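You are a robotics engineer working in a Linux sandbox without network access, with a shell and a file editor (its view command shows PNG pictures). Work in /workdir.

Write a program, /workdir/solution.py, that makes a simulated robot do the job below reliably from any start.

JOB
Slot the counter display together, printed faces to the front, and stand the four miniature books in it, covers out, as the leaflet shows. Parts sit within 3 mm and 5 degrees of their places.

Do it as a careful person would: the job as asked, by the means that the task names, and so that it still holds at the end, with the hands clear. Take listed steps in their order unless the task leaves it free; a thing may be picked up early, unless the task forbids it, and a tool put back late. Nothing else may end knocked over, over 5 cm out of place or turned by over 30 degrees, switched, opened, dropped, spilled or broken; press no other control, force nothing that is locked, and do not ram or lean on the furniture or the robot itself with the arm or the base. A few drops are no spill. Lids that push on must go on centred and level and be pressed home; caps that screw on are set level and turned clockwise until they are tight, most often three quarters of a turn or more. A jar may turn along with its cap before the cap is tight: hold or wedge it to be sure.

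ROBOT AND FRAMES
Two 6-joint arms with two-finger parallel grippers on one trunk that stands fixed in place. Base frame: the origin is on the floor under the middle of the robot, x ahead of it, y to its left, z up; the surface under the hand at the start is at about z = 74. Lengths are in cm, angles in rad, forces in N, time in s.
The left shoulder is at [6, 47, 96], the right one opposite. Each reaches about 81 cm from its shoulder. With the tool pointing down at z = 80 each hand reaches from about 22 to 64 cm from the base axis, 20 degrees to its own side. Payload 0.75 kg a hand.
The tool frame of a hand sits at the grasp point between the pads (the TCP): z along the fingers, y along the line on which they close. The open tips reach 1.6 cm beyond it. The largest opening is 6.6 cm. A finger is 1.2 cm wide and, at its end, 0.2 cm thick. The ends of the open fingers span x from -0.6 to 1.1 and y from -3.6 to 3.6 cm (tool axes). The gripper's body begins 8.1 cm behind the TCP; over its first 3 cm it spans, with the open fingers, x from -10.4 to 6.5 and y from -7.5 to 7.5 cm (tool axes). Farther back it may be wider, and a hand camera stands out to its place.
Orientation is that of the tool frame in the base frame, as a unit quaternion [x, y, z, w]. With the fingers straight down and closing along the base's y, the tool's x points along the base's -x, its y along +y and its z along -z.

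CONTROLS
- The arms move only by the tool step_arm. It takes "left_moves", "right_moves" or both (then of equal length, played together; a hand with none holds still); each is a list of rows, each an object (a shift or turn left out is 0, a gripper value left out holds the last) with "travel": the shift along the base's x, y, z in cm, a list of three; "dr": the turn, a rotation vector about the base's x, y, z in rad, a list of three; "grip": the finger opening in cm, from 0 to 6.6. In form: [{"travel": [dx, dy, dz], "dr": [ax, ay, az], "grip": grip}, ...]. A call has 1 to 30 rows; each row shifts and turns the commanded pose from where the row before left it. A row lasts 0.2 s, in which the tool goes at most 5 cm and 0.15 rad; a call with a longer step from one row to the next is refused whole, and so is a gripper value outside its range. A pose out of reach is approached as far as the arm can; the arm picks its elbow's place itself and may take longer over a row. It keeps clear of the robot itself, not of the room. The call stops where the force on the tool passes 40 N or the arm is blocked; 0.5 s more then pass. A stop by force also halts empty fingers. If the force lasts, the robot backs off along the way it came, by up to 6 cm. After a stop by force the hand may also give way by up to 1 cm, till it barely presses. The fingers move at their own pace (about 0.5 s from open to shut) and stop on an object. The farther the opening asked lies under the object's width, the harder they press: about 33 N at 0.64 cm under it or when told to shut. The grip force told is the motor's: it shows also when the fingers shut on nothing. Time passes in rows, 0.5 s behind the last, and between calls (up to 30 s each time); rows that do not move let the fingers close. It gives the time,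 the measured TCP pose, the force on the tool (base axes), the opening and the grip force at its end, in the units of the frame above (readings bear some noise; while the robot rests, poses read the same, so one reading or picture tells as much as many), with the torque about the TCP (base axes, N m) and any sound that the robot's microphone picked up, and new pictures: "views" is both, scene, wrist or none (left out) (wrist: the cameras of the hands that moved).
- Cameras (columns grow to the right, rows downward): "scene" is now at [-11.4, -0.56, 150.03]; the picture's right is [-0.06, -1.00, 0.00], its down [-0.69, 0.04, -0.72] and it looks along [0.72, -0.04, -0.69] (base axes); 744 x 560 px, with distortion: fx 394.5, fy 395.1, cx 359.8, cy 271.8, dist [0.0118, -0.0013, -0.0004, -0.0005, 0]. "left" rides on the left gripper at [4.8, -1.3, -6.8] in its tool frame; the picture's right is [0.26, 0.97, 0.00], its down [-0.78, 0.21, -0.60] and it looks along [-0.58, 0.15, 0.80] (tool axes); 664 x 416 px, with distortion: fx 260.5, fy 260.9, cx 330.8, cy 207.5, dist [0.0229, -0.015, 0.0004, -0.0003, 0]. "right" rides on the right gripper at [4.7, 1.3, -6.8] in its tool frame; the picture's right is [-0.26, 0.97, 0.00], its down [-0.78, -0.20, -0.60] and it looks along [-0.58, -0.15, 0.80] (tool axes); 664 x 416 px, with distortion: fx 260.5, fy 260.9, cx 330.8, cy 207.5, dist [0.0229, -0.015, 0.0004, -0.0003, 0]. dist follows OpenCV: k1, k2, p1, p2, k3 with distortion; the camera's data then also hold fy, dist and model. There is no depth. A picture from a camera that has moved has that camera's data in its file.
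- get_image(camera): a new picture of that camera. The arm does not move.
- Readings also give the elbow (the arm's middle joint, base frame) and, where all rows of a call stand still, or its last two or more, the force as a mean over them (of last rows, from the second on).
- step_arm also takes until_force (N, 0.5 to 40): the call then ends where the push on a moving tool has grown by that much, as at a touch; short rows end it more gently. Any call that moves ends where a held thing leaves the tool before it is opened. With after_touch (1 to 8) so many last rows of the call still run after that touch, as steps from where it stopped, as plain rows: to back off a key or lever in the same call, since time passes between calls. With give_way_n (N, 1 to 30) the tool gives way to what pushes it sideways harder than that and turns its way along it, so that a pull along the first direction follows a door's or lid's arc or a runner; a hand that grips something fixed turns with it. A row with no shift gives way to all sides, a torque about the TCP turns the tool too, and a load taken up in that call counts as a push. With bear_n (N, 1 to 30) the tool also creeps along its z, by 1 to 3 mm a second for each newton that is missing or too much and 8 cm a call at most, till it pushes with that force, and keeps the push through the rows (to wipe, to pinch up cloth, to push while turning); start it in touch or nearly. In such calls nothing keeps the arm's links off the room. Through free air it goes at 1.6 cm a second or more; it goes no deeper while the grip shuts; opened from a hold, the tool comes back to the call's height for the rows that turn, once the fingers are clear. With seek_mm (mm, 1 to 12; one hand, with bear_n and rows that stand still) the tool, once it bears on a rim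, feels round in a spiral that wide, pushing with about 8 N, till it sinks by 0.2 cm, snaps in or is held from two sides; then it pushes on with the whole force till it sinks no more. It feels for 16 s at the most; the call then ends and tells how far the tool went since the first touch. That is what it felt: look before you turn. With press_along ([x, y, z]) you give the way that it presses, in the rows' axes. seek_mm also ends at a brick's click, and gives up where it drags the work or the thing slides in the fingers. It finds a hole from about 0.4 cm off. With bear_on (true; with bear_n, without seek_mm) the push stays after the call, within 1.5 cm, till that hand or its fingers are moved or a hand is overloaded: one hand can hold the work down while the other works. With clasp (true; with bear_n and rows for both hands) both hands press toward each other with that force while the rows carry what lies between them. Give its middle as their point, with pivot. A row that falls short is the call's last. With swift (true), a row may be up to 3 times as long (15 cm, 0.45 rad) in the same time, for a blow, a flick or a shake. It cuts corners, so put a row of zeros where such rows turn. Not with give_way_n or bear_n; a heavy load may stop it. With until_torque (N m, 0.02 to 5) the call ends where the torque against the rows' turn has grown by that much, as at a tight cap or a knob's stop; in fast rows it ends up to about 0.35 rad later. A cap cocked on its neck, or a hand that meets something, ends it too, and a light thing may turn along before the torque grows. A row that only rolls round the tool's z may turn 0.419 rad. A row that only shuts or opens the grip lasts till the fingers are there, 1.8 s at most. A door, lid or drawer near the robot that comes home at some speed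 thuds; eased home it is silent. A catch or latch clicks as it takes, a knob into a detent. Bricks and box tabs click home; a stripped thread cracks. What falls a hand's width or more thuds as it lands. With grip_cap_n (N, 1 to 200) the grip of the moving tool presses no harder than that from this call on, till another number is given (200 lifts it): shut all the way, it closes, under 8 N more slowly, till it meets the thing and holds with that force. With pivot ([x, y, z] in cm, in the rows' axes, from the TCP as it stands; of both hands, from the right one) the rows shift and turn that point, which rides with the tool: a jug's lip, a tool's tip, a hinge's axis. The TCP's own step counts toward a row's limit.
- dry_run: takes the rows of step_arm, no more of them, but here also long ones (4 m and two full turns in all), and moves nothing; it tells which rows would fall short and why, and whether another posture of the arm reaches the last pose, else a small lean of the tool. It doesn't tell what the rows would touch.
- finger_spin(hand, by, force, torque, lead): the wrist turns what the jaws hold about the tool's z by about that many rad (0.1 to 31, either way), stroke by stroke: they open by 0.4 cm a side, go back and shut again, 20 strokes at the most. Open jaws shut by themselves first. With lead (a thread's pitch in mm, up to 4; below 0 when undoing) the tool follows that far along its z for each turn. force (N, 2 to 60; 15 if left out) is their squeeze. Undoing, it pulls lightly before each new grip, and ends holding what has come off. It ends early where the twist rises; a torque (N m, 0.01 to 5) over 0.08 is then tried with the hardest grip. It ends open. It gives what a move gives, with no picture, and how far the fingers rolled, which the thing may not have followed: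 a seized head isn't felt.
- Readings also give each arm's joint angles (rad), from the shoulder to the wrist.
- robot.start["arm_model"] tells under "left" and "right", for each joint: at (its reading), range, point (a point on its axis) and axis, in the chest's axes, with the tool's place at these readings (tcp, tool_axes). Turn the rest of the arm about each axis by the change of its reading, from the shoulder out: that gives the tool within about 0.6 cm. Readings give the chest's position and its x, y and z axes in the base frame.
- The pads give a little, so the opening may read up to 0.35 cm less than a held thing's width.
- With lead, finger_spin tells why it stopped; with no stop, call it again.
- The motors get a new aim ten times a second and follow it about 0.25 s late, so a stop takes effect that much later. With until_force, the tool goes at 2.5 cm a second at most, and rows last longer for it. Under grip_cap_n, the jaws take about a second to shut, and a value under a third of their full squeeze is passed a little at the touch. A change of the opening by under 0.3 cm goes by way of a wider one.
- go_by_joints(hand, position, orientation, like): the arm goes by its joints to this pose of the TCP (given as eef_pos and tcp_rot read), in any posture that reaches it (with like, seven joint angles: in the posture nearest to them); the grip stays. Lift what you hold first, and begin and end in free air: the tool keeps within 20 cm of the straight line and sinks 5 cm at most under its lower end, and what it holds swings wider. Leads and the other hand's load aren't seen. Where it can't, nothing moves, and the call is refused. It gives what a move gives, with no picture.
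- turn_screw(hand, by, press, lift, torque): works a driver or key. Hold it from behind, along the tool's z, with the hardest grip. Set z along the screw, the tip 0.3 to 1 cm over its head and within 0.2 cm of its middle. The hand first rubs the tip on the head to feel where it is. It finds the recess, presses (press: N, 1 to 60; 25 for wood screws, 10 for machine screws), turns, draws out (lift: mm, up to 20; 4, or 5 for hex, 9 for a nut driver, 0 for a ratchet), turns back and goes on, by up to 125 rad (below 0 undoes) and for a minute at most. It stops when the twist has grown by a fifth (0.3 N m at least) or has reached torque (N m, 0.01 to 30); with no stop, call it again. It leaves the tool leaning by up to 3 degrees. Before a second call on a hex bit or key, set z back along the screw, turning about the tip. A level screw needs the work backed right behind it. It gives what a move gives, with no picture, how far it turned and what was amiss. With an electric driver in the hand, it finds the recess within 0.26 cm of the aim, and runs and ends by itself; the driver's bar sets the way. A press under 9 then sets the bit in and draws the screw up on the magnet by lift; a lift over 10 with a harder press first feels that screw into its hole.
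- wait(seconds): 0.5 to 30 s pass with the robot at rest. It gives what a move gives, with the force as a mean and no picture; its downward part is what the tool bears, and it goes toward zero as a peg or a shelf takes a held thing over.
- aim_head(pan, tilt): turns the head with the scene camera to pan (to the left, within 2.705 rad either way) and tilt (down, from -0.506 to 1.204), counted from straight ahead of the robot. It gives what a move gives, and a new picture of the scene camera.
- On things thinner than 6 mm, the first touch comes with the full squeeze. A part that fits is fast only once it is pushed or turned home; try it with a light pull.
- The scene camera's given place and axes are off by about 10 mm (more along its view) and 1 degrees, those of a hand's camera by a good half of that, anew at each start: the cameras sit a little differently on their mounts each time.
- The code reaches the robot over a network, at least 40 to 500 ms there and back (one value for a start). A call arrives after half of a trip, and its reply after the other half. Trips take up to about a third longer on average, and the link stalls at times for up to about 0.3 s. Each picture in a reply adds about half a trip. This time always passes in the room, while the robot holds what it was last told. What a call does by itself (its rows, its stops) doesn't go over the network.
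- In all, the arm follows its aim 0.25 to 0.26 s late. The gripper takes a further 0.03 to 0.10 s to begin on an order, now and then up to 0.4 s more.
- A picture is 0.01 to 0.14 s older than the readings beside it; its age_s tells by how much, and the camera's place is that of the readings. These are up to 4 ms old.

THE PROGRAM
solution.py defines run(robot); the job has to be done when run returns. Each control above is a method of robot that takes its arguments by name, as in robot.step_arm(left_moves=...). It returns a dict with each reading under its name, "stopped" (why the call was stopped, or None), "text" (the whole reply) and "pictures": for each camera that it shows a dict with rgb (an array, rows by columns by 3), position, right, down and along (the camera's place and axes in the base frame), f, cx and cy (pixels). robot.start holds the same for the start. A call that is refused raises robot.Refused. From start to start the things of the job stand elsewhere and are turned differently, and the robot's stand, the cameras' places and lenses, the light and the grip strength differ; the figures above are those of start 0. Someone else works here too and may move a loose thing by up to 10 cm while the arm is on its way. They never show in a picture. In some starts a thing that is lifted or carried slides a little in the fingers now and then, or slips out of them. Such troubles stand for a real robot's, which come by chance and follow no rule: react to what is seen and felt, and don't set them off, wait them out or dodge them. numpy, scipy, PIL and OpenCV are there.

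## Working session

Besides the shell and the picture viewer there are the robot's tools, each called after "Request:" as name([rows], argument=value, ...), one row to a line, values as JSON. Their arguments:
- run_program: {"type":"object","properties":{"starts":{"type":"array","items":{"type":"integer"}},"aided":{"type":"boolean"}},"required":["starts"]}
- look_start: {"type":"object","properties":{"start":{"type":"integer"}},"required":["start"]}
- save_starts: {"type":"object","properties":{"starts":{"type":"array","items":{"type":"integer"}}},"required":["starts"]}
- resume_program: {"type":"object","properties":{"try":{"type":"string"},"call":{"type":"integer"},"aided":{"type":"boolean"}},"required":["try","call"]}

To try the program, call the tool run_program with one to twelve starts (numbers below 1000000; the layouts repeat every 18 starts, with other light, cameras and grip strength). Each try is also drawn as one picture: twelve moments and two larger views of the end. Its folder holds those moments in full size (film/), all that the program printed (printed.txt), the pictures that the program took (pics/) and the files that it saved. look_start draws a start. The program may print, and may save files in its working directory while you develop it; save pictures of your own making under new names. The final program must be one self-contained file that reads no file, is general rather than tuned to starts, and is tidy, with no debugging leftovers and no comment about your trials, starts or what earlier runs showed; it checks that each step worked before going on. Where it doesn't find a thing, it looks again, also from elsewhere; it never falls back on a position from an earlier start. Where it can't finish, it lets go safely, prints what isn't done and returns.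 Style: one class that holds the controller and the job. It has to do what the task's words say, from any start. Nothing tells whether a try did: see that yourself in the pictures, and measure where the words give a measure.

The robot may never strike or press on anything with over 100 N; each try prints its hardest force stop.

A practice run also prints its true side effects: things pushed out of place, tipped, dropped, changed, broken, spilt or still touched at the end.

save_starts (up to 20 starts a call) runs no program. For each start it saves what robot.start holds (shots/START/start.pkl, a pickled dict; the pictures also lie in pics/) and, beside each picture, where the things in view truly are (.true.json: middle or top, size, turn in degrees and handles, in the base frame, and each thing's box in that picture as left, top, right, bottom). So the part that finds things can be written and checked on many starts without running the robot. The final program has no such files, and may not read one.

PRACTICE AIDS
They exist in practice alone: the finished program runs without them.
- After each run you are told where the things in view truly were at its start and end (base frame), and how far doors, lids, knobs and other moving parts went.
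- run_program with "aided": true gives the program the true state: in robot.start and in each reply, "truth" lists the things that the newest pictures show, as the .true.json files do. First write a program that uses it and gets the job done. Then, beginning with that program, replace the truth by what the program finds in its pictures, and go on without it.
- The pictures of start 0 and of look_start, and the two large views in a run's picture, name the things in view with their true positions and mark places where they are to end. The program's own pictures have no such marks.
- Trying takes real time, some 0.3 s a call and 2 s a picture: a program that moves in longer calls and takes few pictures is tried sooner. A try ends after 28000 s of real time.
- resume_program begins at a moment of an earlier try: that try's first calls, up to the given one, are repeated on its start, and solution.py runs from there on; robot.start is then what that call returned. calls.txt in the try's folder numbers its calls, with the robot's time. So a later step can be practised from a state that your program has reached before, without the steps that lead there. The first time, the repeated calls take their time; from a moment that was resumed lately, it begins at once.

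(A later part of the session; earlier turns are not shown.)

```bash
cd /workdir; cat src/c_fit.py src/d_arm.py src/e_search.py
```

```text
# ---------------------------------------------------------------- fitting

def frame(pose, parent=None, shape=None):
    return Record(pose=pose, parent=parent, shape=shape)


def lineage(frames, name):
    return [] if name is None else [name] + lineage(frames, frames[name].parent)


def placed(frames, name):
    """The pose of a frame in the base's axes."""
    return np.eye(4) if name is None else placed(frames, frames[name].parent) @ frames[name].pose


def attach(frames, name, parent):
    frames[name].pose = inverse(placed(frames, parent)) @ placed(frames, name)
    frames[name].parent = parent


def slopes_of(frames, view, edges, free):
    """Pixels that each edge point moves along its normal with the free frames."""
    camera = placed(frames, view.camera)
    pull, spots = edge_pull(view, camera, edges.points, edges.normal), carry(camera, edges.points)
    names, owner = np.unique(edges.name, return_inverse=True)
    slopes = [np.zeros((len(pull), 0))]
    for name in free:
        pose = placed(frames, name)
        moved = np.array([name in lineage(frames, other) for other in names], float)[owner]
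        moved -= name in lineage(frames, view.camera)
        slopes += [part @ pose[:3, :3] * moved[:, None] for part in (pull, np.cross(spots - pose[:3, 3], pull))]
    return np.hstack(slopes)


def measure(frames, view, wanted, free, doubt, pitch):
    """Looks for the edges of the wanted things in one picture.

    doubt is a square root of the covariance of the free frames.  Where a hand
    is what is wanted, it is the outline of the camera's own fingers."""
    camera = placed(frames, view.camera)
    if wanted[0] in HANDS:
        edges, scores = finger_edges(view, inverse(frames[view.camera].pose), wanted[0]), finger_scores
    else:
        bodies = {name: (part.shape, inverse(camera) @ placed(frames, name)) for name, part in frames.items() if part.shape}
        edges, scores = visible_edges(view, camera, bodies, wanted, pitch), edge_scores
    if not len(edges.name):
        return None
    slopes = slopes_of(frames, view, edges, free)
    reach = np.clip(2.5 * np.percentile(np.linalg.norm(slopes @ doubt, axis=1), 90) + 3, 4, 80)
    steps = np.arange(-np.ceil(3 * reach / view.aside) - 4, np.ceil(3 * reach / view.aside) + 5) * view.aside / 3
    pixels = project(view, edges.points)[:, None] + steps[:, None] * edges.normal[:, None]
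    score = scores(view, edges, pixels) * within(view, pixels[:, 4:-4], 1)
    places, worth = edge_peaks(view, pixels, steps[4:-4], score)
    _, line, count = np.unique(edges.line, return_inverse=True, return_counts=True)
    return Record(name=edges.name, slopes=slopes, steps=steps[4:-4], score=score, places=places,
                  worth=worth, weight=1 / np.sqrt(1 + count[line] / 4), edges=edges, view=view)


def rough_step(sights, step, offset, doubt, random):
    """Adds to a step, within doubt, what puts most edge points on edges, by ever narrower sampling."""
    rows = [np.abs(sight.slopes @ doubt).max(1) > 0.1 for sight in sights]
    parts = [(sight.slopes[chosen], sight.score[chosen].astype(np.float32), sight.weight[chosen], sight.steps)
             for sight, chosen in zip(sights, rows) if chosen.any()]
    if not parts:
        return step
    _, sizes, modes = np.linalg.svd(np.vstack([part[0] for part in parts]) @ doubt, full_matrices=False)
    modes = modes[sizes / np.sqrt(sum(map(np.sum, rows))) > 0.25]
    if not len(modes):
        return step
    doubt = doubt @ modes.T

    def merit(draws, root):
        total = -0.5 * ((draws + offset @ modes.T) ** 2).sum(1)
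        for slopes, score, weight, steps in parts:
            stride = steps[1] - steps[0]
            blur = np.clip(0.3 * np.median(np.linalg.norm(slopes @ doubt @ root, axis=1)), 0.7, 5) / stride
            wide = cv2.GaussianBlur(cv2.dilate(score, np.ones((1, 2 * int(blur) + 1))), (6 * int(blur) + 3, 1), blur)
            columns = ((slopes @ doubt @ draws.T + (slopes @ step - steps[0])[:, None]) / stride).astype(np.float32)
            lines = np.repeat(np.arange(len(score), dtype=np.float32)[:, None], len(draws), 1)
            total += weight @ cv2.remap(wide, columns, lines, cv2.INTER_LINEAR)
        return total

    ends = [np.zeros(len(modes))]
    for width in (1.4, 0.9, 0.4):
        mean, root = ends[0], np.eye(len(modes)) * width
        for _ in range(3 + len(modes)):
            draws = mean + random.standard_normal((40 + 50 * len(modes), len(modes))) @ root.T
            draws[0] = mean
            best = draws[np.argsort(-merit(draws, root))[:6 + 3 * len(modes)]]
            mean = best[:len(best) // 2].mean(0)
            root = np.linalg.cholesky(0.8 * np.cov(best.T).reshape(len(modes), -1) + 0.2 * root @ root.T)
        ends.append(mean)
    return step + doubt @ ends[np.argmax(merit(np.array(ends), 0 * root))]


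def fine_step(sights, offset, sigma, widths):
    """The least-squares step onto the nearest edges, and its covariance."""
    slopes, places, worth, weight = (np.concatenate([getattr(sight, key) for sight in sights])
                                     for key in ("slopes", "places", "worth", "weight"))
    slopes = slopes * sigma
    step = np.zeros(len(sigma))
    for width in widths:
        share = worth * np.exp(-0.5 * ((places - (slopes @ step)[:, None]) / width) ** 2)
        share /= share.sum(1, keepdims=True) + 0.08
        trust = (share * worth).sum(1) * weight ** 2 / (0.6 * width) ** 2
        aim = (share * places).sum(1) / (share.sum(1) + 1e-9)
        normal = slopes.T @ (slopes * trust[:, None]) + np.eye(len(sigma))
        step = np.linalg.solve(normal, slopes.T @ (trust * aim) - offset)
    return step * sigma, np.linalg.inv(normal) * np.outer(sigma, sigma)


def fit(frames, views, wanted, free, rough=(1.0, 0.4), pitch=7):
    """Moves the free frames till the wanted things lie on their edges in the pictures.

    free gives each frame's standard deviations about its own axes.  The result
    tells for each thing how many edge points should show, and what share does,
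    in all pictures together and in the best one."""
    sigma = np.concatenate([np.maximum(free[name], 1e-6) for name in free])
    first = {name: frames[name].pose for name in free}
    moved, covariance = np.zeros(len(sigma)), np.diag(sigma ** 2)
    random = np.random.default_rng(0)
    stages = list(rough) + [(2.0, 1.6, 1.3, 1.1), (1.2, 1.0, 0.8, 0.8), (0.8, 0.7, 0.7)]
    for stage in stages:
        doubt = np.diag(sigma) * (stage if np.isscalar(stage) else 0)
        sights = [measure(frames, view, wanted, free, doubt, pitch * (1.5 if np.isscalar(stage) else 1)) for view in views]
        sights = [sight for sight in sights if sight]
        if not sights:
            nothing = dict.fromkeys(wanted, 0)
            return Record(count=nothing, share=nothing, best=nothing, sigma=free)
        if np.isscalar(stage):
            step = np.zeros(len(sigma))
            for own in np.arange(len(sigma)).reshape(-1, 6):
                step = rough_step(sights, step, (moved / sigma)[own] * stage, doubt[:, own], random)
        else:
            step, covariance = fine_step(sights, moved / sigma, sigma, stage)
        moved += step
        for name, six in zip(free, moved.reshape(-1, 6)):
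            frames[name].pose = first[name] @ twist(six)
    result = Record(count={}, share={}, best={}, sigma=dict(zip(free, np.sqrt(np.diag(covariance)).reshape(-1, 6))))
    worths = [(sight.worth * (np.abs(sight.places - (sight.slopes @ step)[:, None]) < 1.3)).max(1) for sight in sights]
    for name in wanted:
        counts = np.array([np.sum(sight.name == name) for sight in sights])
        hits = np.array([np.minimum(worth[sight.name == name] / 0.4, 1).sum() for sight, worth in zip(sights, worths)])
        result.count[name], result.share[name] = counts.sum(), hits.sum() / max(counts.sum(), 1)
        result.best[name] = np.max(hits / np.maximum(counts, 25))
    return result


# ---------------------------------------------------------------- arms

MOTORS = [0, 1, 3, 4, 5, 6]


def forward(arm, angles):
    """The tool's poses, and the poses of the six links, for rows of joint angles."""
    angles = np.atleast_2d(angles)
    pose, links = np.eye(4), []
    for axis, point, angle in zip(arm.axes, arm.points, angles.T):
        step = np.tile(np.eye(4), (len(angle), 1, 1))
        step[:, :3, :3] = Rotation.from_rotvec(np.outer(angle, axis)).as_matrix()
        step[:, :3, 3] = point - step[:, :3, :3] @ point
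        pose = pose @ step
        links.append(pose)
    return pose @ arm.tool, links


def make_arm(model, chest):
    """The arm's geometry with all joints at zero."""
    axes = np.array(model["axis"], float)[MOTORS]
    tool = shift(*np.add(model["tcp"], chest))
    tool[:3, :3] = Rotation.from_matrix(np.transpose(model["tool_axes"])).as_matrix()
    arm = Record(axes=axes / np.linalg.norm(axes, axis=1, keepdims=True), tool=tool,
                 points=np.array(model["point"], float)[MOTORS] + chest)
    tools, links = forward(arm, -np.array(model["at"])[MOTORS])
    return Record(tool=tools[0], limits=np.array(model["range"])[MOTORS],
                  axes=np.array([link[0, :3, :3] @ axis for link, axis in zip(links, arm.axes)]),
                  points=np.array([carry(link[0], point) for link, point in zip(links, arm.points)]))


def backward(arm, poses):
    """Joint angles for poses of the tool, and how far (cm) they are from any limit."""
    poses = np.reshape(poses, (-1, 4, 4))
    shoulder, elbow, wrist = arm.points[[1, 2, 4]]
    ahead = np.append((wrist - shoulder)[:2], 0) / np.hypot(*(wrist - shoulder)[:2])
    left = np.cross([0, 0, 1], ahead)
    upper, fore = (complex(part @ ahead, part[2]) for part in (elbow - shoulder, wrist - elbow))
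    to = poses[:, :3] @ np.append(carry(inverse(arm.tool), wrist), 1) - shoulder
    far = np.linalg.norm(to, axis=1)
    bend = -np.arccos(np.clip((far ** 2 - abs(upper) ** 2 - abs(fore) ** 2) / (2 * abs(upper * fore)), -1, 1))
    rise = np.arcsin(to[:, 2] / far) - np.angle(abs(upper) + abs(fore) * np.exp(1j * bend))
    angles = np.zeros((len(poses), 6))
    angles[:, 0] = np.arctan2(to @ left, to @ ahead) * np.sign(arm.axes[0, 2])
    angles[:, 1] = (np.angle(upper) - rise) * np.sign(arm.axes[1] @ left)
    angles[:, 2] = (np.angle(fore / upper) - bend) * np.sign(arm.axes[2] @ left)
    basis = np.c_[np.cross(arm.axes[4], arm.axes[3]), arm.axes[4], arm.axes[3]]
    rest = basis.T @ forward(arm, angles)[1][2][:, :3, :3].transpose(0, 2, 1) @ poses[:, :3, :3] @ arm.tool[:3, :3].T @ basis
    angles[:, 3] = np.arctan2(rest[:, 1, 2], rest[:, 0, 2])
    angles[:, 4] = np.arccos(np.clip(rest[:, 2, 2], -1, 1))
    angles[:, 5] = np.arctan2(rest[:, 2, 1], -rest[:, 2, 0]) * np.sign(arm.axes[5] @ arm.axes[3])
    low = np.maximum(arm.limits[:, 0], [-9, -9, -9, -1.9, 0.2, -9])
    high = np.minimum(arm.limits[:, 1], [9, 9, 9, 1.9, 9, 9])
    room = 25 * np.minimum(angles - low, high - angles).min(1)
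    return angles, np.minimum(room, abs(upper) + abs(fore) - far)


def jacobian(arm, angles):
    """How the tool shifts and turns, in the base's axes, with each joint."""
    tools, links = forward(arm, angles)
    axes = np.array([link[0, :3, :3] @ axis for link, axis in zip(links, arm.axes)])
    points = np.array([carry(link[0], point) for link, point in zip(links, arm.points)])
    return np.vstack([np.cross(axes, tools[0, :3, 3] - points).T, axes.T])


def friction(arm, angles):
    """For rows of angles, what each joint's aim needs against sag, and half the span in which friction holds it."""
    wrist = forward(arm, angles)[1][2][:, :2] @ np.append(arm.points[4], 1)
    lever = np.outer(np.linalg.norm(wrist - arm.points[1, :2], axis=1), [0, 1, 0, 0, 0, 0])
    return (([0, 0, -9, 0, 2, 0] - 0.41 * lever) / 1000,
            np.maximum([2.5, -2.5, 7, 3, 4, 2.5] + 0.36 * lever, 2.5) / 1000)


def difference(pose, other):
    """The shift and turn, in the base's axes, that take the other pose to this one."""
    return np.concatenate([pose[:3, 3] - other[:3, 3], rotvec(pose[:3, :3] @ other[:3, :3].T)])


def displaced(poses, six):
    """Poses shifted, and turned about their own origins, in the base's axes."""
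    poses = np.array(poses)
    poses[..., :3, :3] = twist(six)[:3, :3] @ poses[..., :3, :3]
    poses[..., :3, 3] += six[:3]
    return poses


def line(start, end, pace):
    """Poses along a straight line, its start left out, at most pace (cm) apart."""
    six = difference(end, start)
    count = int(max(np.linalg.norm(six[:3]), 25 * np.linalg.norm(six[3:])) / pace) + 1
    return np.array([displaced(start, six * (step + 1) / count) for step in range(count)])


def limb_boxes(arm, angles):
    """Boxes, as pose and two corners, around the upper arm and the forearm."""
    links = forward(arm, angles)[1]
    boxes = []
    for link, start, end, thick in ((1, 1, 2, 5.0), (2, 2, 4, 3.5)):
        along = arm.points[end] - arm.points[start]
        length = np.linalg.norm(along)
        pose = shift(*arm.points[start])
        pose[:3, :3] = np.c_[along / length, arm.axes[1], np.cross(along / length, arm.axes[1])]
        boxes.append((links[link][0] @ pose, np.array([-3, -4, -thick]), np.array([length + 2, 4, thick])))
    return boxes


def box_corners(box):
    pose, low, high = box
    return carry(pose, corners(*zip(low, high)))


def box_distance(poses, points, box):
    """For each pose, how far points that ride on it stay outside a box; below zero inside."""
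    pose, low, high = box
    local = (inverse(pose)[:3] @ poses).astype(np.float32)
    local[..., 3] -= (low + high) / 2
    spots = local.transpose(1, 0, 2).reshape(-1, 4) @ np.c_[points, np.ones(len(points))].T.astype(np.float32)
    beyond = np.abs(spots.reshape(3, len(poses), -1)) - ((high - low) / 2).astype(np.float32)[:, None, None]
    deepest = beyond.max(0).min(1)
    beyond = np.maximum(beyond, 0, out=beyond)
    return np.sqrt(np.einsum("ipn,ipn->pn", beyond, beyond).min(1)) + np.minimum(deepest, 0)


def box_skin(low, high, pitch):
    """Points all over the faces of a box."""
    points = corners(*(np.linspace(a, b, int((b - a) / pitch) + 2) for a, b in zip(low, high)))
    return points[np.any(np.isclose(points, low) | np.isclose(points, high), axis=1)]


# ---------------------------------------------------------------- searching

def likeness(colours, want):
    """From 0 to 1, how well colours go with an expected one."""
    slack = 0.035 + 0.22 * np.hypot(want[1], want[2])
    return np.exp(-0.5 * (((colours - want) / [0.5, slack, slack]) ** 2).sum(-1))


def paint_map(view, paint, up):
    """For each pixel, what speaks for or against a face with this paint."""
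    if (paint, up) not in view.maps:
        alike = likeness(view.colours, np.array(paint) - [SHADE * (1 - up), 0, 0])
        bare = np.exp(-0.5 * (view.colours[..., 1:] ** 2).sum(2) / 0.035 ** 2)
        worth = 0.35 if paint == PAINTS["pages"] else 1.0
        score = worth * np.minimum(1.5 * alike, 1) - (1 - alike) * (0.2 + 0.8 * bare)
        view.maps[paint, up] = np.pad(np.where(view.hidden, 0, score), 1).astype(np.float32)
    return view.maps[paint, up]


def skin(pieces, count):
    """Points spread over shapes at their poses, with their normals and paints."""
    quads = np.vstack([carry(pose, shape.quads) for shape, pose in pieces])
    normals = np.vstack([shape.normals @ pose[:3, :3].T for shape, pose in pieces])
    paints = np.vstack([shape.paints for shape, _ in pieces])
    areas = np.concatenate([shape.areas for shape, _ in pieces])
    face = np.searchsorted(np.cumsum(areas), (np.arange(count) + 0.5) / count * areas.sum())
    u, v = (np.outer([0.7549, 0.5698], np.arange(count)) % 1)[..., None]
    a, b, c, d = quads[face].transpose(1, 0, 2)
    return (a + u * (b - a)) * (1 - v) + (d + u * (c - d)) * v, normals[face], paints[face]


def colour_match(view, camera, surface, stance, spots):
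    """How well a picture shows a surface's colours, in this stance, at each of the spots."""
    points, normals, paints = surface
    normals, back = normals @ stance[:3, :3].T, inverse(camera)
    kinds, kind = np.unique(np.c_[paints, normals[:, 2] > 0.6], axis=0, return_inverse=True)
    total = np.zeros(len(spots))
    for number, (*paint, up) in enumerate(kinds):
        chosen = (kind.ravel() == number) & (normals[:, 2] > -0.6)
        seen = (carry(back, spots)[:, None] + carry(stance, points[chosen]) @ camera[:3, :3]).astype(np.float32)
        weight = -np.einsum("spi,pi->sp", seen, normals[chosen] @ camera[:3, :3]) / np.linalg.norm(seen, axis=2)
        pixels = seen[..., :2] / np.maximum(seen[..., 2:], 0.1) * view.focal + view.centre + 1.5
        column, row = np.clip(pixels, 0, view.size + 1).astype(int).transpose(2, 0, 1)
        total += (paint_map(view, tuple(paint), up)[row, column] * np.maximum(weight, 0)).sum(1)
    return 4 * total / len(points)


def search(frames, views, pieces, stances, xs, ys, height):
    """The best few places for a group of shapes, as matches and poses.

    Each of the stances is tried all over the ranges of x and y, raised by what
    the function height gives for the ground there."""
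    surface = skin(pieces, 240 * min(len(pieces), 2))
    shape = pieces[0][0]
    pitch = min(1.2, np.sort(shape.high - shape.low)[1] / 8)

    def matches(spots, stances):
        spots[:, 2] = height(spots)
        return np.array([sum(colour_match(view, placed(frames, view.camera), surface, stance, spots) for view in views)
                         for stance in stances]) / len(views)

    spots = corners(np.arange(*xs, 3 * pitch), np.arange(*ys, 3 * pitch), [0])
    spots = spots[np.argsort(-matches(spots, stances[::max(1, len(stances) // 4)]).max(0))[:16]]
    spots = (spots[:, None] + corners([-pitch, 0, pitch], [-pitch, 0, pitch], [0])).reshape(-1, 3)
    match = matches(spots, stances)
    best = []
    for stance, spot in zip(*np.unravel_index(np.argsort(-match, axis=None)[:400], match.shape)):
        pose = shift(*spots[spot]) @ stances[stance]
        box = carry(pose, corners(*zip(shape.low, shape.high)))
        if len(best) < 4 and all(np.linalg.norm(box[:, None] - other, axis=2).min(1).max() > 2 * pitch for *_, other in best):
            best.append((match[stance, spot], pose, box))
    return [entry[:2] for entry in best]


def facing_vote(frames, view, name):
    """Above zero where a thing's marks show it as it is, below where it is half a turn off."""
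    camera = placed(frames, view.camera)
    bodies = {key: (part.shape, inverse(camera) @ placed(frames, key)) for key, part in frames.items() if part.shape}
    spots, normal, *paints = frames[name].shape.marks
    vote = 0.0
    for sign, pose in ((1, bodies[name][1]), (-1, bodies[name][1] @ turn(z=180))):
        points = carry(pose, spots)
        pixels = project(view, points)
        open_by = -(pose[:3, :3] @ normal) @ points.T / (points ** 2).sum(1) * view.focal[0]
        shown = (within(view, pixels, 3) & (points[:, 2] > 2) & (open_by > 1.2)
                 & (lookup(view.hidden, pixels[:, None])[:, 0] == 0))
        if shown.any():
            points, pixels = points[shown], pixels[shown]
            clear = cast(bodies.values(), camera, points / points[:, 2:])[0] > points[:, 2] - 0.1
            colours = lookup(view.colours, pixels[:, None])[:, 0]
            first, second = (np.linalg.norm((colours - tone(paint, 0)) * [LIGHT, 1, 1], axis=1) for paint in paints)
            leaning = (second - first) / (first + second)
            vote += sign * (leaning * clear * np.minimum(open_by[shown] / 3, 2)).sum() / len(spots)
    return vote
```

```bash
cd /workdir; cat src/f_plan.py; sed -n 1,230p src/g_core.py
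```

```text
# ---------------------------------------------------------------- the display

DOWN = turn(y=180)
TIP = 1.73
SIDES = ("left side", "right side")
CROSSES = ("back", "middle", "lip")
CARDS = SIDES + CROSSES + ("header",)
HOLDERS = ("cross holder", "side holder")
STANDS = HOLDERS + ("plinth",)
RANGES = {"cross holder": (-60, 0), "side holder": (-5, 52), "plinth": (-40, 40)}
ORDER = SIDES + ("step",) + CROSSES + ("header",) + BOOKS

# Where the cards wait, in their holder's axes.
RACKS = {
    "left side": ("side holder", shift(3.5, 6, BOARD) @ turn(z=90)),
    "right side": ("side holder", shift(-3.5, 6, BOARD) @ turn(z=90)),
    "lip": ("cross holder", shift(0, -13, BOARD)),
    "header": ("cross holder", shift(0, 0.5, BOARD)),
    "middle": ("cross holder", shift(0, 6.8, BOARD)),
    "back": ("cross holder", shift(0, 12.2, BOARD)),
}
SHELF = shift(0, -6.5, BOARD)

# Where the leaflet puts each part, in the plinth's axes.
SEATS = {
    "left side": shift(-7.5, 0, 0.6) @ turn(z=90), "right side": shift(7.5, 0, 0.6) @ turn(z=90),
    "step": shift(0, 1.5, 2), "back": shift(0, 3.8, 2), "middle": shift(0, -0.8, 2), "lip": shift(0, -4.58, 2),
    "header": shift(0, 3.8, 17),
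    "red": shift(-3.6, 1.5, 8), "green": shift(3.6, 1.5, 8),
    "yellow": shift(-3.6, -2.67, 2), "blue": shift(3.6, -2.67, 2),
}

# The heights over its seat at which each part comes to a narrow place.
GATES = {"left side": (1.4,), "right side": (1.4,), "step": (14.0,),
         "back": (14.0, 8.5, 5.45), "middle": (7.95, 6.0, 4.55, 3.4), "lip": (3.6, 1.8),
         "header": (2.0,), "red": (2.8,), "green": (2.8,), "yellow": (3.6,), "blue": (3.6,)}

# How closely each part is lined up before it goes in, along and across.
SLACKS = {**dict.fromkeys(SIDES, (0.13, 0.08)), "step": (0.1, 0.12), **dict.fromkeys(CROSSES, (0.11, 0.09)),
          "header": (0.15, 0.07), **dict.fromkeys(BOOKS, (0.15, 0.2))}

# How high over its seat a part may be let go, where the hand has no room lower down.
DROPS = {"middle": 1.5}

# The fingers' opening for taking each part, and for letting it go.
OPENINGS = {**dict.fromkeys(CARDS, (2.2, 1.2)), **dict.fromkeys(SIDES, (2.2, 2.2)),
            **dict.fromkeys(BOOKS, (6.6, 6.35)), "step": (6.2, 5.0)}
APPROACH = 5.0
LIFT = shift(z=2.8)
WORK_YAW = -148
SUPPORT = 6.5

# How far poses may be off before a picture is looked at.
HAND_DOUBT = spread(0.25, 0.25, 0.25, 0.6, 0.6, 0.6)
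STAND_DOUBT = spread(0.35, 0.35, 0.01, 0.03, 0.03, 1.3)
SMALL_DOUBT = spread(0.4, 0.4, 0.02, 0.1, 0.1, 4)
RACK_DOUBT = spread(0.3, 0.06, 0.02, 2.5, 0.1, 0.5)
SEAT_DOUBT = spread(0.01, 0.01, 0.01, 0.3, 0.05, 0.05)
NUDGE_DOUBT = spread(0.05, 0.05, 0.01, 0.05, 0.05, 0.7)
LEANING_DOUBT = spread(0.03, 0.02, 0.02, 1.5, 0.1, 0.1)
LANDING_DOUBT = spread(0.12, 0.05, 0.7, 1.5, 1.0, 0.3)
HOLD_DOUBT = spread(0.25, 0.05, 0.25, 1.5, 2.5, 1.5)
CLAMP_DOUBT = spread(0.25, 0.02, 0.25, 0.5, 2.5, 0.5)


def pinch(tip, tilt, flip, lean=0.0, across=0.0):
    """The tool's pose on a part, with the fingertips at tip.

    The fingers close along the part's y, turned by across about z.  tilt takes
    the hand to the side in the fingers' plane, and lean takes it out of that plane."""
    return shift(*tip) @ turn(z=across) @ turn(x=lean) @ turn(y=tilt) @ DOWN @ turn(z=180 * flip) @ shift(z=-TIP)


def grasps(name, shape, tilts=(25, 30, 35, 45, 55), sink=1.25):
    """The ways to hold a part, each with its cost, the tool's pose for taking it and that for carrying it.

    tilts and sink are those of the fingers on a book.  A card that is taken with
    a lean straightens up between the fingers."""
    top = shape.high[2]
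    if name in SIDES:
        ways = [(abs(tilt) / 25, (3.2 - tilt / 80, 0, 11.2), tilt, 0, 0) for tilt in range(-50, 11, 10)]
    elif name in BOOKS:
        ways = [(abs(tilt - tilts[2]) / 20, (0, 0, top - sink), tilt, 0, -90) for tilt in tilts]
    elif name == "step":
        ways = [(tilt / 25 + abs(x) / 3 + 2.3 - depth, (x, 0, top - depth), tilt, 0, 0)
                for tilt in (0, 10, 20, 30) for x in (2, 0, -2, -4) for depth in (2.3, 1.6)]
    else:
        ways = [(tilt / 30 + abs(x) / 3 + lean / 3, (x, 0, top - (2.2 if top > 10 and lean < 6 else 1.4)), tilt, lean, 0)
                for tilt in (0, 10, 20, 30, 45, 60) for x in (0, -3, 3, 6) for lean in ((0, 5, 10, 15) if top > 8 else (0,))]
    return sorted([(cost + flip / 3, pinch(tip, tilt, flip, lean, across), pinch(tip, tilt, flip, 0, across))
                   for cost, tip, tilt, lean, across in ways for flip in (0, 1)], key=lambda way: way[0])


def finger_skin(gap):
    """Points along the fingers' edges, in the tool's axes."""
    points = []
    for sign in (1, -1):
        blade, root = finger_points(gap, sign)
        share = np.linspace(0, 1, 7)[:, None, None]
        points += [(blade[:4] * (1 - share) + blade[[4, 6, 5, 7]] * share).reshape(-1, 3), root]
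    return np.vstack(points)


HAND_SKIN = np.vstack([box_skin(low, high, 2.2) for low, high in HAND_BOXES])


def clearance(poses, points, boxes, floor=TABLE_Z, most=4.0):
    """For each pose, how near points that ride on it come to the boxes or the floor."""
    poses = np.reshape(poses, (-1, 4, 4))
    middle = (points.min(0) + points.max(0)) / 2
    radius = np.linalg.norm(points - middle, axis=1).max()
    least = np.minimum((poses[:, 2, :3] @ points.T).min(1) + poses[:, 2, 3] - floor, most)
    if not boxes:
        return least
    places, lows, highs = map(np.array, zip(*boxes))
    local = (poses[:, :3] @ np.append(middle, 1) - places[:, None, :3, 3]) @ places[:, :3, :3]
    bounds = np.linalg.norm(local - np.clip(local, lows[:, None], highs[:, None]), axis=2) - radius
    for number in np.argsort(bounds.min(1)):
        near = bounds[number] < least
        if near.any():
            least[near] = np.minimum(least[near], box_distance(poses[near], points, boxes[number]))
    return least


def forearm_room(arm, angles, boxes):
    """For rows of angles, how near the forearm comes to the boxes."""
    return clearance(forward(arm, angles)[1][2], np.linspace(arm.points[2], arm.points[4], 8), boxes, most=7.5) - 3.5


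def joint_line(arm, start, end, pace):
    """Joint angles along a straight line in joint space, eased at both ends, its start left out."""
    poses = forward(arm, np.linspace(start, end, 7))[0]
    steps = np.abs([difference(b, a) for a, b in zip(poses, poses[1:])])
    length = 6 * max(np.linalg.norm(steps[:, :3], axis=1).max(), 28 * np.linalg.norm(steps[:, 3:], axis=1).max())
    count = int(max(length, 20 * np.abs(end - start).max()) / pace) + 3
    speeds = np.minimum(np.minimum(np.arange(count), np.arange(count)[::-1]) * 0.4 + 0.3, 1)
    return start + np.outer(np.cumsum(speeds) / speeds.sum(), end - start)


# ---------------------------------------------------------------- the robot at work

# The least step that each joint makes reliably from rest (rad), and the way (cm) that gets them all sliding.
LEAST_STEP = np.array([1.3, 7, 7, 7, 7, 6]) / 1000
RUN_UP = 1.5
OPEN = 6.6

# The robot's platform and the pedestals of its arms.
BODY = [(np.eye(4), *box) for box in np.array([[(-40, -70, 0), (17.5, 70, 82.5)],
                                               [(-2, 39, 0), (14, 55, 100)], [(-2, -55, 0), (14, -39, 100)]])]


class Assembler:
    """Drives the two arms and does the job.  A step that fails raises RuntimeError."""

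    def __init__(self, robot):
        self.robot = robot
        self.shapes = make_shapes()
        self.frames, self.hands, self.lenses, self.whites, self.front = {}, {}, {}, {}, 27.0
        self.votes = dict.fromkeys(("plinth",) + BOOKS, 0.0)
        self.done, self.gone, self.tries, self.grasps_used, self.setbacks = [], set(), Counter(), Counter(), 0
        start = robot.start
        for name in HANDS:
            angles = np.array(start[name + "_joint angles"])[MOTORS]
            arm = make_arm(start["arm_model"][name], start["chest position"])
            self.hands[name] = Record(
                name=name, eye=name + " eye", hold=name + " hold", side=1 if name == "left" else -1, arm=arm, held=None, errand=None,
                aim=angles + friction(arm, angles)[0][0], sag=np.zeros(6), repeats=0, offsets=np.zeros(9), rest=np.zeros(6),
                doubt=np.diag(np.append(np.array([0.7, 0.8, 0.9, 1.4, 1.6, 1.8]) * DEG, [0.2] * 3) ** 2))
            read = shift(*start[name + "_eef_pos"])
            read[:3, :3] = Rotation.from_quat(start[name + "_tcp_rot"]).as_matrix()
            self.frames[name] = frame(read)
            self.frames[name + " eye"] = frame(inverse(read) @ camera_pose(start["pictures"][name]), name)
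            self.frames[name + " hold"] = frame(np.eye(4), name)
        self.note(start)

    # ------------------------------------------------------------ where the hands are

    def other(self, hand):
        return self.hands["right" if hand.name == "left" else "left"]

    def note(self, reply):
        """Takes over the readings of a reply."""
        for hand in self.hands.values():
            hand.angles = np.array(reply[hand.name + "_joint angles"])[MOTORS]
            hand.gap = reply[hand.name + "_finger_gap"]
            self.frames[hand.name].pose = self.tool_at(hand, hand.angles)[0]
        return reply

    def pose(self, name):
        return placed(self.frames, name)

    def tool_at(self, hand, angles):
        """Where the tool truly is when the joints read these angles."""
        return displaced(forward(hand.arm, angles + hand.offsets[:6])[0], hand.rest + np.append(hand.offsets[6:], [0] * 3))

    def angles_for(self, hand, poses):
        angles, room = backward(hand.arm, displaced(poses, -hand.rest - np.append(hand.offsets[6:], [0] * 3)))
        return angles - hand.offsets[:6], room

    def learn_offsets(self, hand, sigma):
        """Explains the tool's pose, as a picture gave it, by offsets of the joints and the shoulder."""
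        seen, hand.rest = self.frames[hand.name].pose, np.zeros(6)
        slopes = np.c_[jacobian(hand.arm, hand.angles), np.eye(6, 3)]
        noise = np.diag(spread(0.15, 0.15, 0.15, 0.35, 0.35, 0.35) ** 2 + np.repeat(sigma.reshape(2, 3).max(1), 3) ** 2)
        gain = hand.doubt @ slopes.T @ np.linalg.inv(slopes @ hand.doubt @ slopes.T + noise)
        hand.offsets = hand.offsets + gain @ difference(seen, self.tool_at(hand, hand.angles)[0])
        hand.doubt = 1.03 * (hand.doubt - gain @ slopes @ hand.doubt)
        hand.rest = difference(seen, self.tool_at(hand, hand.angles)[0])

    # ------------------------------------------------------------ moving

    def play(self, hand, path, gap=None, free=True):
        """Takes the joints through these angles, aiming past them by their friction and sag.

        In free air, the sag is learnt anew from where the joints come to rest."""
        path = np.array([hand.angles, *path])
        sags, spans = friction(hand.arm, path)
        slack, run = np.clip((hand.aim - path[0] - sags[0] - hand.sag) / spans[0], -1, 1), np.zeros(6)
        aims = [hand.aim]
        for step, angles, sag, span in zip(np.diff(path, axis=0), path[1:], sags[1:], spans[1:]):
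            run = np.where(step * run < 0, 0, run) + step
            slack = np.clip(slack + step / 0.001, -1, 1) * (run != 0)
            aims.append(angles + sag + hand.sag + slack * span)
        self.send(hand, aims, gap)
        if free:
            hand.repeats = hand.repeats + 1 if np.abs(path[-1] - path[0]).max() < 0.1 else 0
            slid = (np.maximum(np.abs(run), np.abs(path[-1] - path[0])) > LEAST_STEP) & (slack != 0)
            gain = (0.5, 0.8, 0.5, 0.35)[min(hand.repeats, 3)] * slid
            hand.sag = np.clip(hand.sag + gain * (path[-1] - hand.angles), -3 * spans[-1], 3 * spans[-1])

    def reckon_aim(self, hand, lag):
        """Corrects the record of the arm's aim where, in free air, the joints lag by more than sag can explain."""
        span = 1.5 * friction(hand.arm, hand.angles)[1][0]
        sag = np.clip(lag, -span, span)
        hand.aim, hand.sag = hand.aim - lag + sag, np.where(sag == lag, hand.sag, sag)

    def send(self, hand, aims, gap=None):
        poses = forward(hand.arm, aims)[0]
        rows = []
        for six in map(difference, poses[1:], poses):
            count = int(max(np.linalg.norm(six[:3]) / 4.8, np.linalg.norm(six[3:]) / 0.145)) + 1
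            row = {"travel": (six[:3] / count).tolist(), "dr": (six[3:] / count).tolist()}
            rows += [row if gap is None else dict(row, grip=gap)] * count
        hand.aim = aims[-1]
        for first in range(0, len(rows), 30):
            reply = self.note(self.robot.step_arm(**{hand.name + "_moves": rows[first:first + 30]}))
            if why := reply["stopped"] or next((key for key in reply if "out of reach" in key), None):
                hand.aim = self.slack_aim(hand)
                raise RuntimeError(f"the {hand.name} arm was stopped: {why}")

    def set_gap(self, hand, gap):
        self.note(self.robot.step_arm(**{hand.name + "_moves": [{"grip": gap}]}))

    def slack_aim(self, hand):
        """The aim at which the arm stays where it is and presses on nothing."""
        return hand.angles + friction(hand.arm, hand.angles)[0][0] + hand.sag

    def path_for(self, hand, poses):
        angles, room = self.angles_for(hand, poses)
        if room.min() < -0.1 or np.abs(np.diff([hand.angles, *angles], axis=0)).max() > 1.0:
            raise RuntimeError(f"the {hand.name} hand cannot reach")
        return angles

    def slide(self, hand, pose, pace=1.0, gap=None, free=True):
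        """Moves the tool along a straight line, by pace (cm) a row, and ends gently."""
        poses = line(self.pose(hand.name), pose, pace)
        last = poses[-2] if len(poses) > 1 else self.pose(hand.name)
        self.play(hand, self.path_for(hand, [*poses[:-1], displaced(last, 0.7 * difference(pose, last)), pose]), gap, free)

    def stroke(self, hand, start, end, point=(0, 0, TIP), free=True):
        """Draws the tool back to start, and takes it to end at an even pace.

        Only joints that slide all the way stop where they should.  So those with
        little to do are left where they stick, and the others make up for it at
        a point of the tool."""
        plain = self.path_for(hand, [start, *line(start, end, 0.28)])
        slopes = jacobian(hand.arm, plain[-1])
        slopes[:3] += np.cross(slopes[3:].T, end[:3, :3] @ point).T
        slopes *= np.array([1, 1, 0.7, 4, 4, 7])[:, None]
        idle = np.abs(plain[-1] - plain[0]) < 0.0013 * len(plain)
        stuck, path = np.zeros(6, bool), plain
        for joints in ([1, 2, 3, 4, 5], [0]):
            stuck[joints] = (idle & (np.abs(path[-1] - hand.angles) < LEAST_STEP * (1 if free else 1.6)))[joints]
            path = np.where(stuck, hand.angles, plain)
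            live = slopes[:, ~stuck]
            path[:, ~stuck] -= (path - plain) @ slopes.T @ live @ np.linalg.inv(live.T @ live + 60 * np.eye(live.shape[1]))
        back = np.linspace(hand.angles, path[0], 2 + int(np.linalg.norm(difference(start, self.pose(hand.name))[:3]) / 0.8))
        self.play(hand, [*back[1:], *path, *path[-1:].repeat(0 if free else 2, 0)], free=free)

    def wiggle(self, hand, point, radius, sink=0.0):
        """Swings a point of the tool twice round a level circle by the wrist alone, while the arm pushes down."""
        tool = shift(z=-sink) @ forward(hand.arm, hand.aim)[0][0]
        wrist = carry(tool @ inverse(hand.arm.tool), hand.arm.points[4])
        lever = carry(tool, point) - wrist
        phases = np.arange(10) * 2 * np.pi / 5
        turns = np.cross([0, 0, 1], np.c_[np.cos(phases), np.sin(phases), 0 * phases]) * radius / lever[2]
        poses = [shift(*wrist) @ twist([0, 0, 0, *by]) @ shift(*-wrist) @ tool for by in turns]
        self.send(hand, [hand.aim, *backward(hand.arm, poses + [tool] * 3)[0]])

    def miss(self, hand, pose, points, axes):
        """How far points of the tool are from where they would be at this pose, along these axes."""
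        return np.abs((carry(self.pose(hand.name), points) - carry(pose, points)) @ axes[:3, :3]).max(0)

    def settle(self, hand, start, end, slack, points=((0, 0, TIP),), axes=None):
        """Repeats a stroke till it leaves points of the tool within slack of where they belong."""
        for _ in range(4):
            self.stroke(hand, start, end, np.mean(points, 0))
            miss = self.miss(hand, end, points, end if axes is None else axes)
            if np.all(miss <= slack):
                return
        if miss.max() > 0.9:
            raise RuntimeError(f"something is in the {hand.name} hand's way")

    # ------------------------------------------------------------ planning

    def boxes(self, names):
        return [(self.pose(name), low, high) for name in names for low, high in self.frames[name].shape.boxes]

    def things(self, *but):
        """The names of what stands about, apart from what is held."""
        held = [hand.held for hand in self.hands.values()]
        return [name for name, part in self.frames.items() if part.shape and name not in held + list(but)]

    def arm_boxes(self, hand, angles=None):
        angles = hand.angles if angles is None else angles
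        tool, wide = self.tool_at(hand, angles)[0], hand.gap / 2
        fingers = [((-1.7, -wide - 1.5, -2.5), (1.7, wide + 1.5, TIP)), ((-2.7, -wide - 3, -8.1), (3, wide + 3, -2.5))]
        boxes = [(tool, *np.array(box)) for box in [*HAND_BOXES, *fingers]] + limb_boxes(hand.arm, angles)
        if hand.held:
            part = tool @ inverse(self.pose(hand.name)) @ self.pose(hand.held)
            boxes.append((part, self.shapes[hand.held].low, self.shapes[hand.held].high))
        return boxes

    def room_along(self, hand, angles, boxes):
        """How near the hand, its load and its forearm come to the boxes at each row of angles."""
        tools, parts = self.tool_at(hand, angles), [HAND_SKIN, finger_skin(hand.gap)]
        if hand.held:
            parts.append(carry(inverse(self.pose(hand.name)) @ self.pose(hand.held), self.shapes[hand.held].rim))
        return np.minimum.reduce([clearance(tools, points, boxes) for points in parts] + [forearm_room(hand.arm, angles, boxes)])

    def stops(self, hand, angles):
        """Joint angles around these, mostly higher and nearer to the shoulder, that a route may go by."""
        tool = self.tool_at(hand, angles)[0]
        home = np.append(hand.arm.points[1, :2] - tool[:2, 3], 0)
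        home /= np.linalg.norm(home)
        moves = [[0, 0, up] + home * back for up, back in ((4, 0), (9, 0), (15, 0), (5, 4), (10, 5), (15, 7), (20, 12), (8, 12))]
        moves += [-tool[:3, 2] * back for back in (4, 9)]
        poses = [shift(*move) @ tool for move in moves]
        for six in np.random.default_rng(self.setbacks).standard_normal((50, 6)) * spread(7, 7, 6, 15, 15, 20):
            poses.append(displaced(tool, six + np.append(4 * home + [0, 0, 10], [0, 0, 0])))
        angles, room = self.angles_for(hand, poses)
        return angles[room > 1.5]

    def route(self, hand, goal):
        """A path of joint angles to the goal that keeps clear of everything, or None."""
        boxes = self.boxes(self.things()) + self.arm_boxes(self.other(hand)) + BODY
        ends = np.array([hand.angles, goal])
        tight, spots = self.room_along(hand, ends, boxes), self.tool_at(hand, ends)[:, :3, 3]

        def clear(angles):
            away = np.linalg.norm(self.tool_at(hand, angles)[:, None, :3, 3] - spots, axis=2)
            return self.room_along(hand, angles, boxes) >= np.minimum((tight - 0.25 + 0.2 * away).min(1), 2.4)

        if tight[1] < 0.2:
            return None
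        nodes = np.vstack([self.stops(hand, ends[0]), self.stops(hand, goal), [0.3, -0.35, 1.5, 0, 1.5, ends[:, 5].mean()]])
        nodes = np.vstack([ends, nodes[clear(nodes)]])
```

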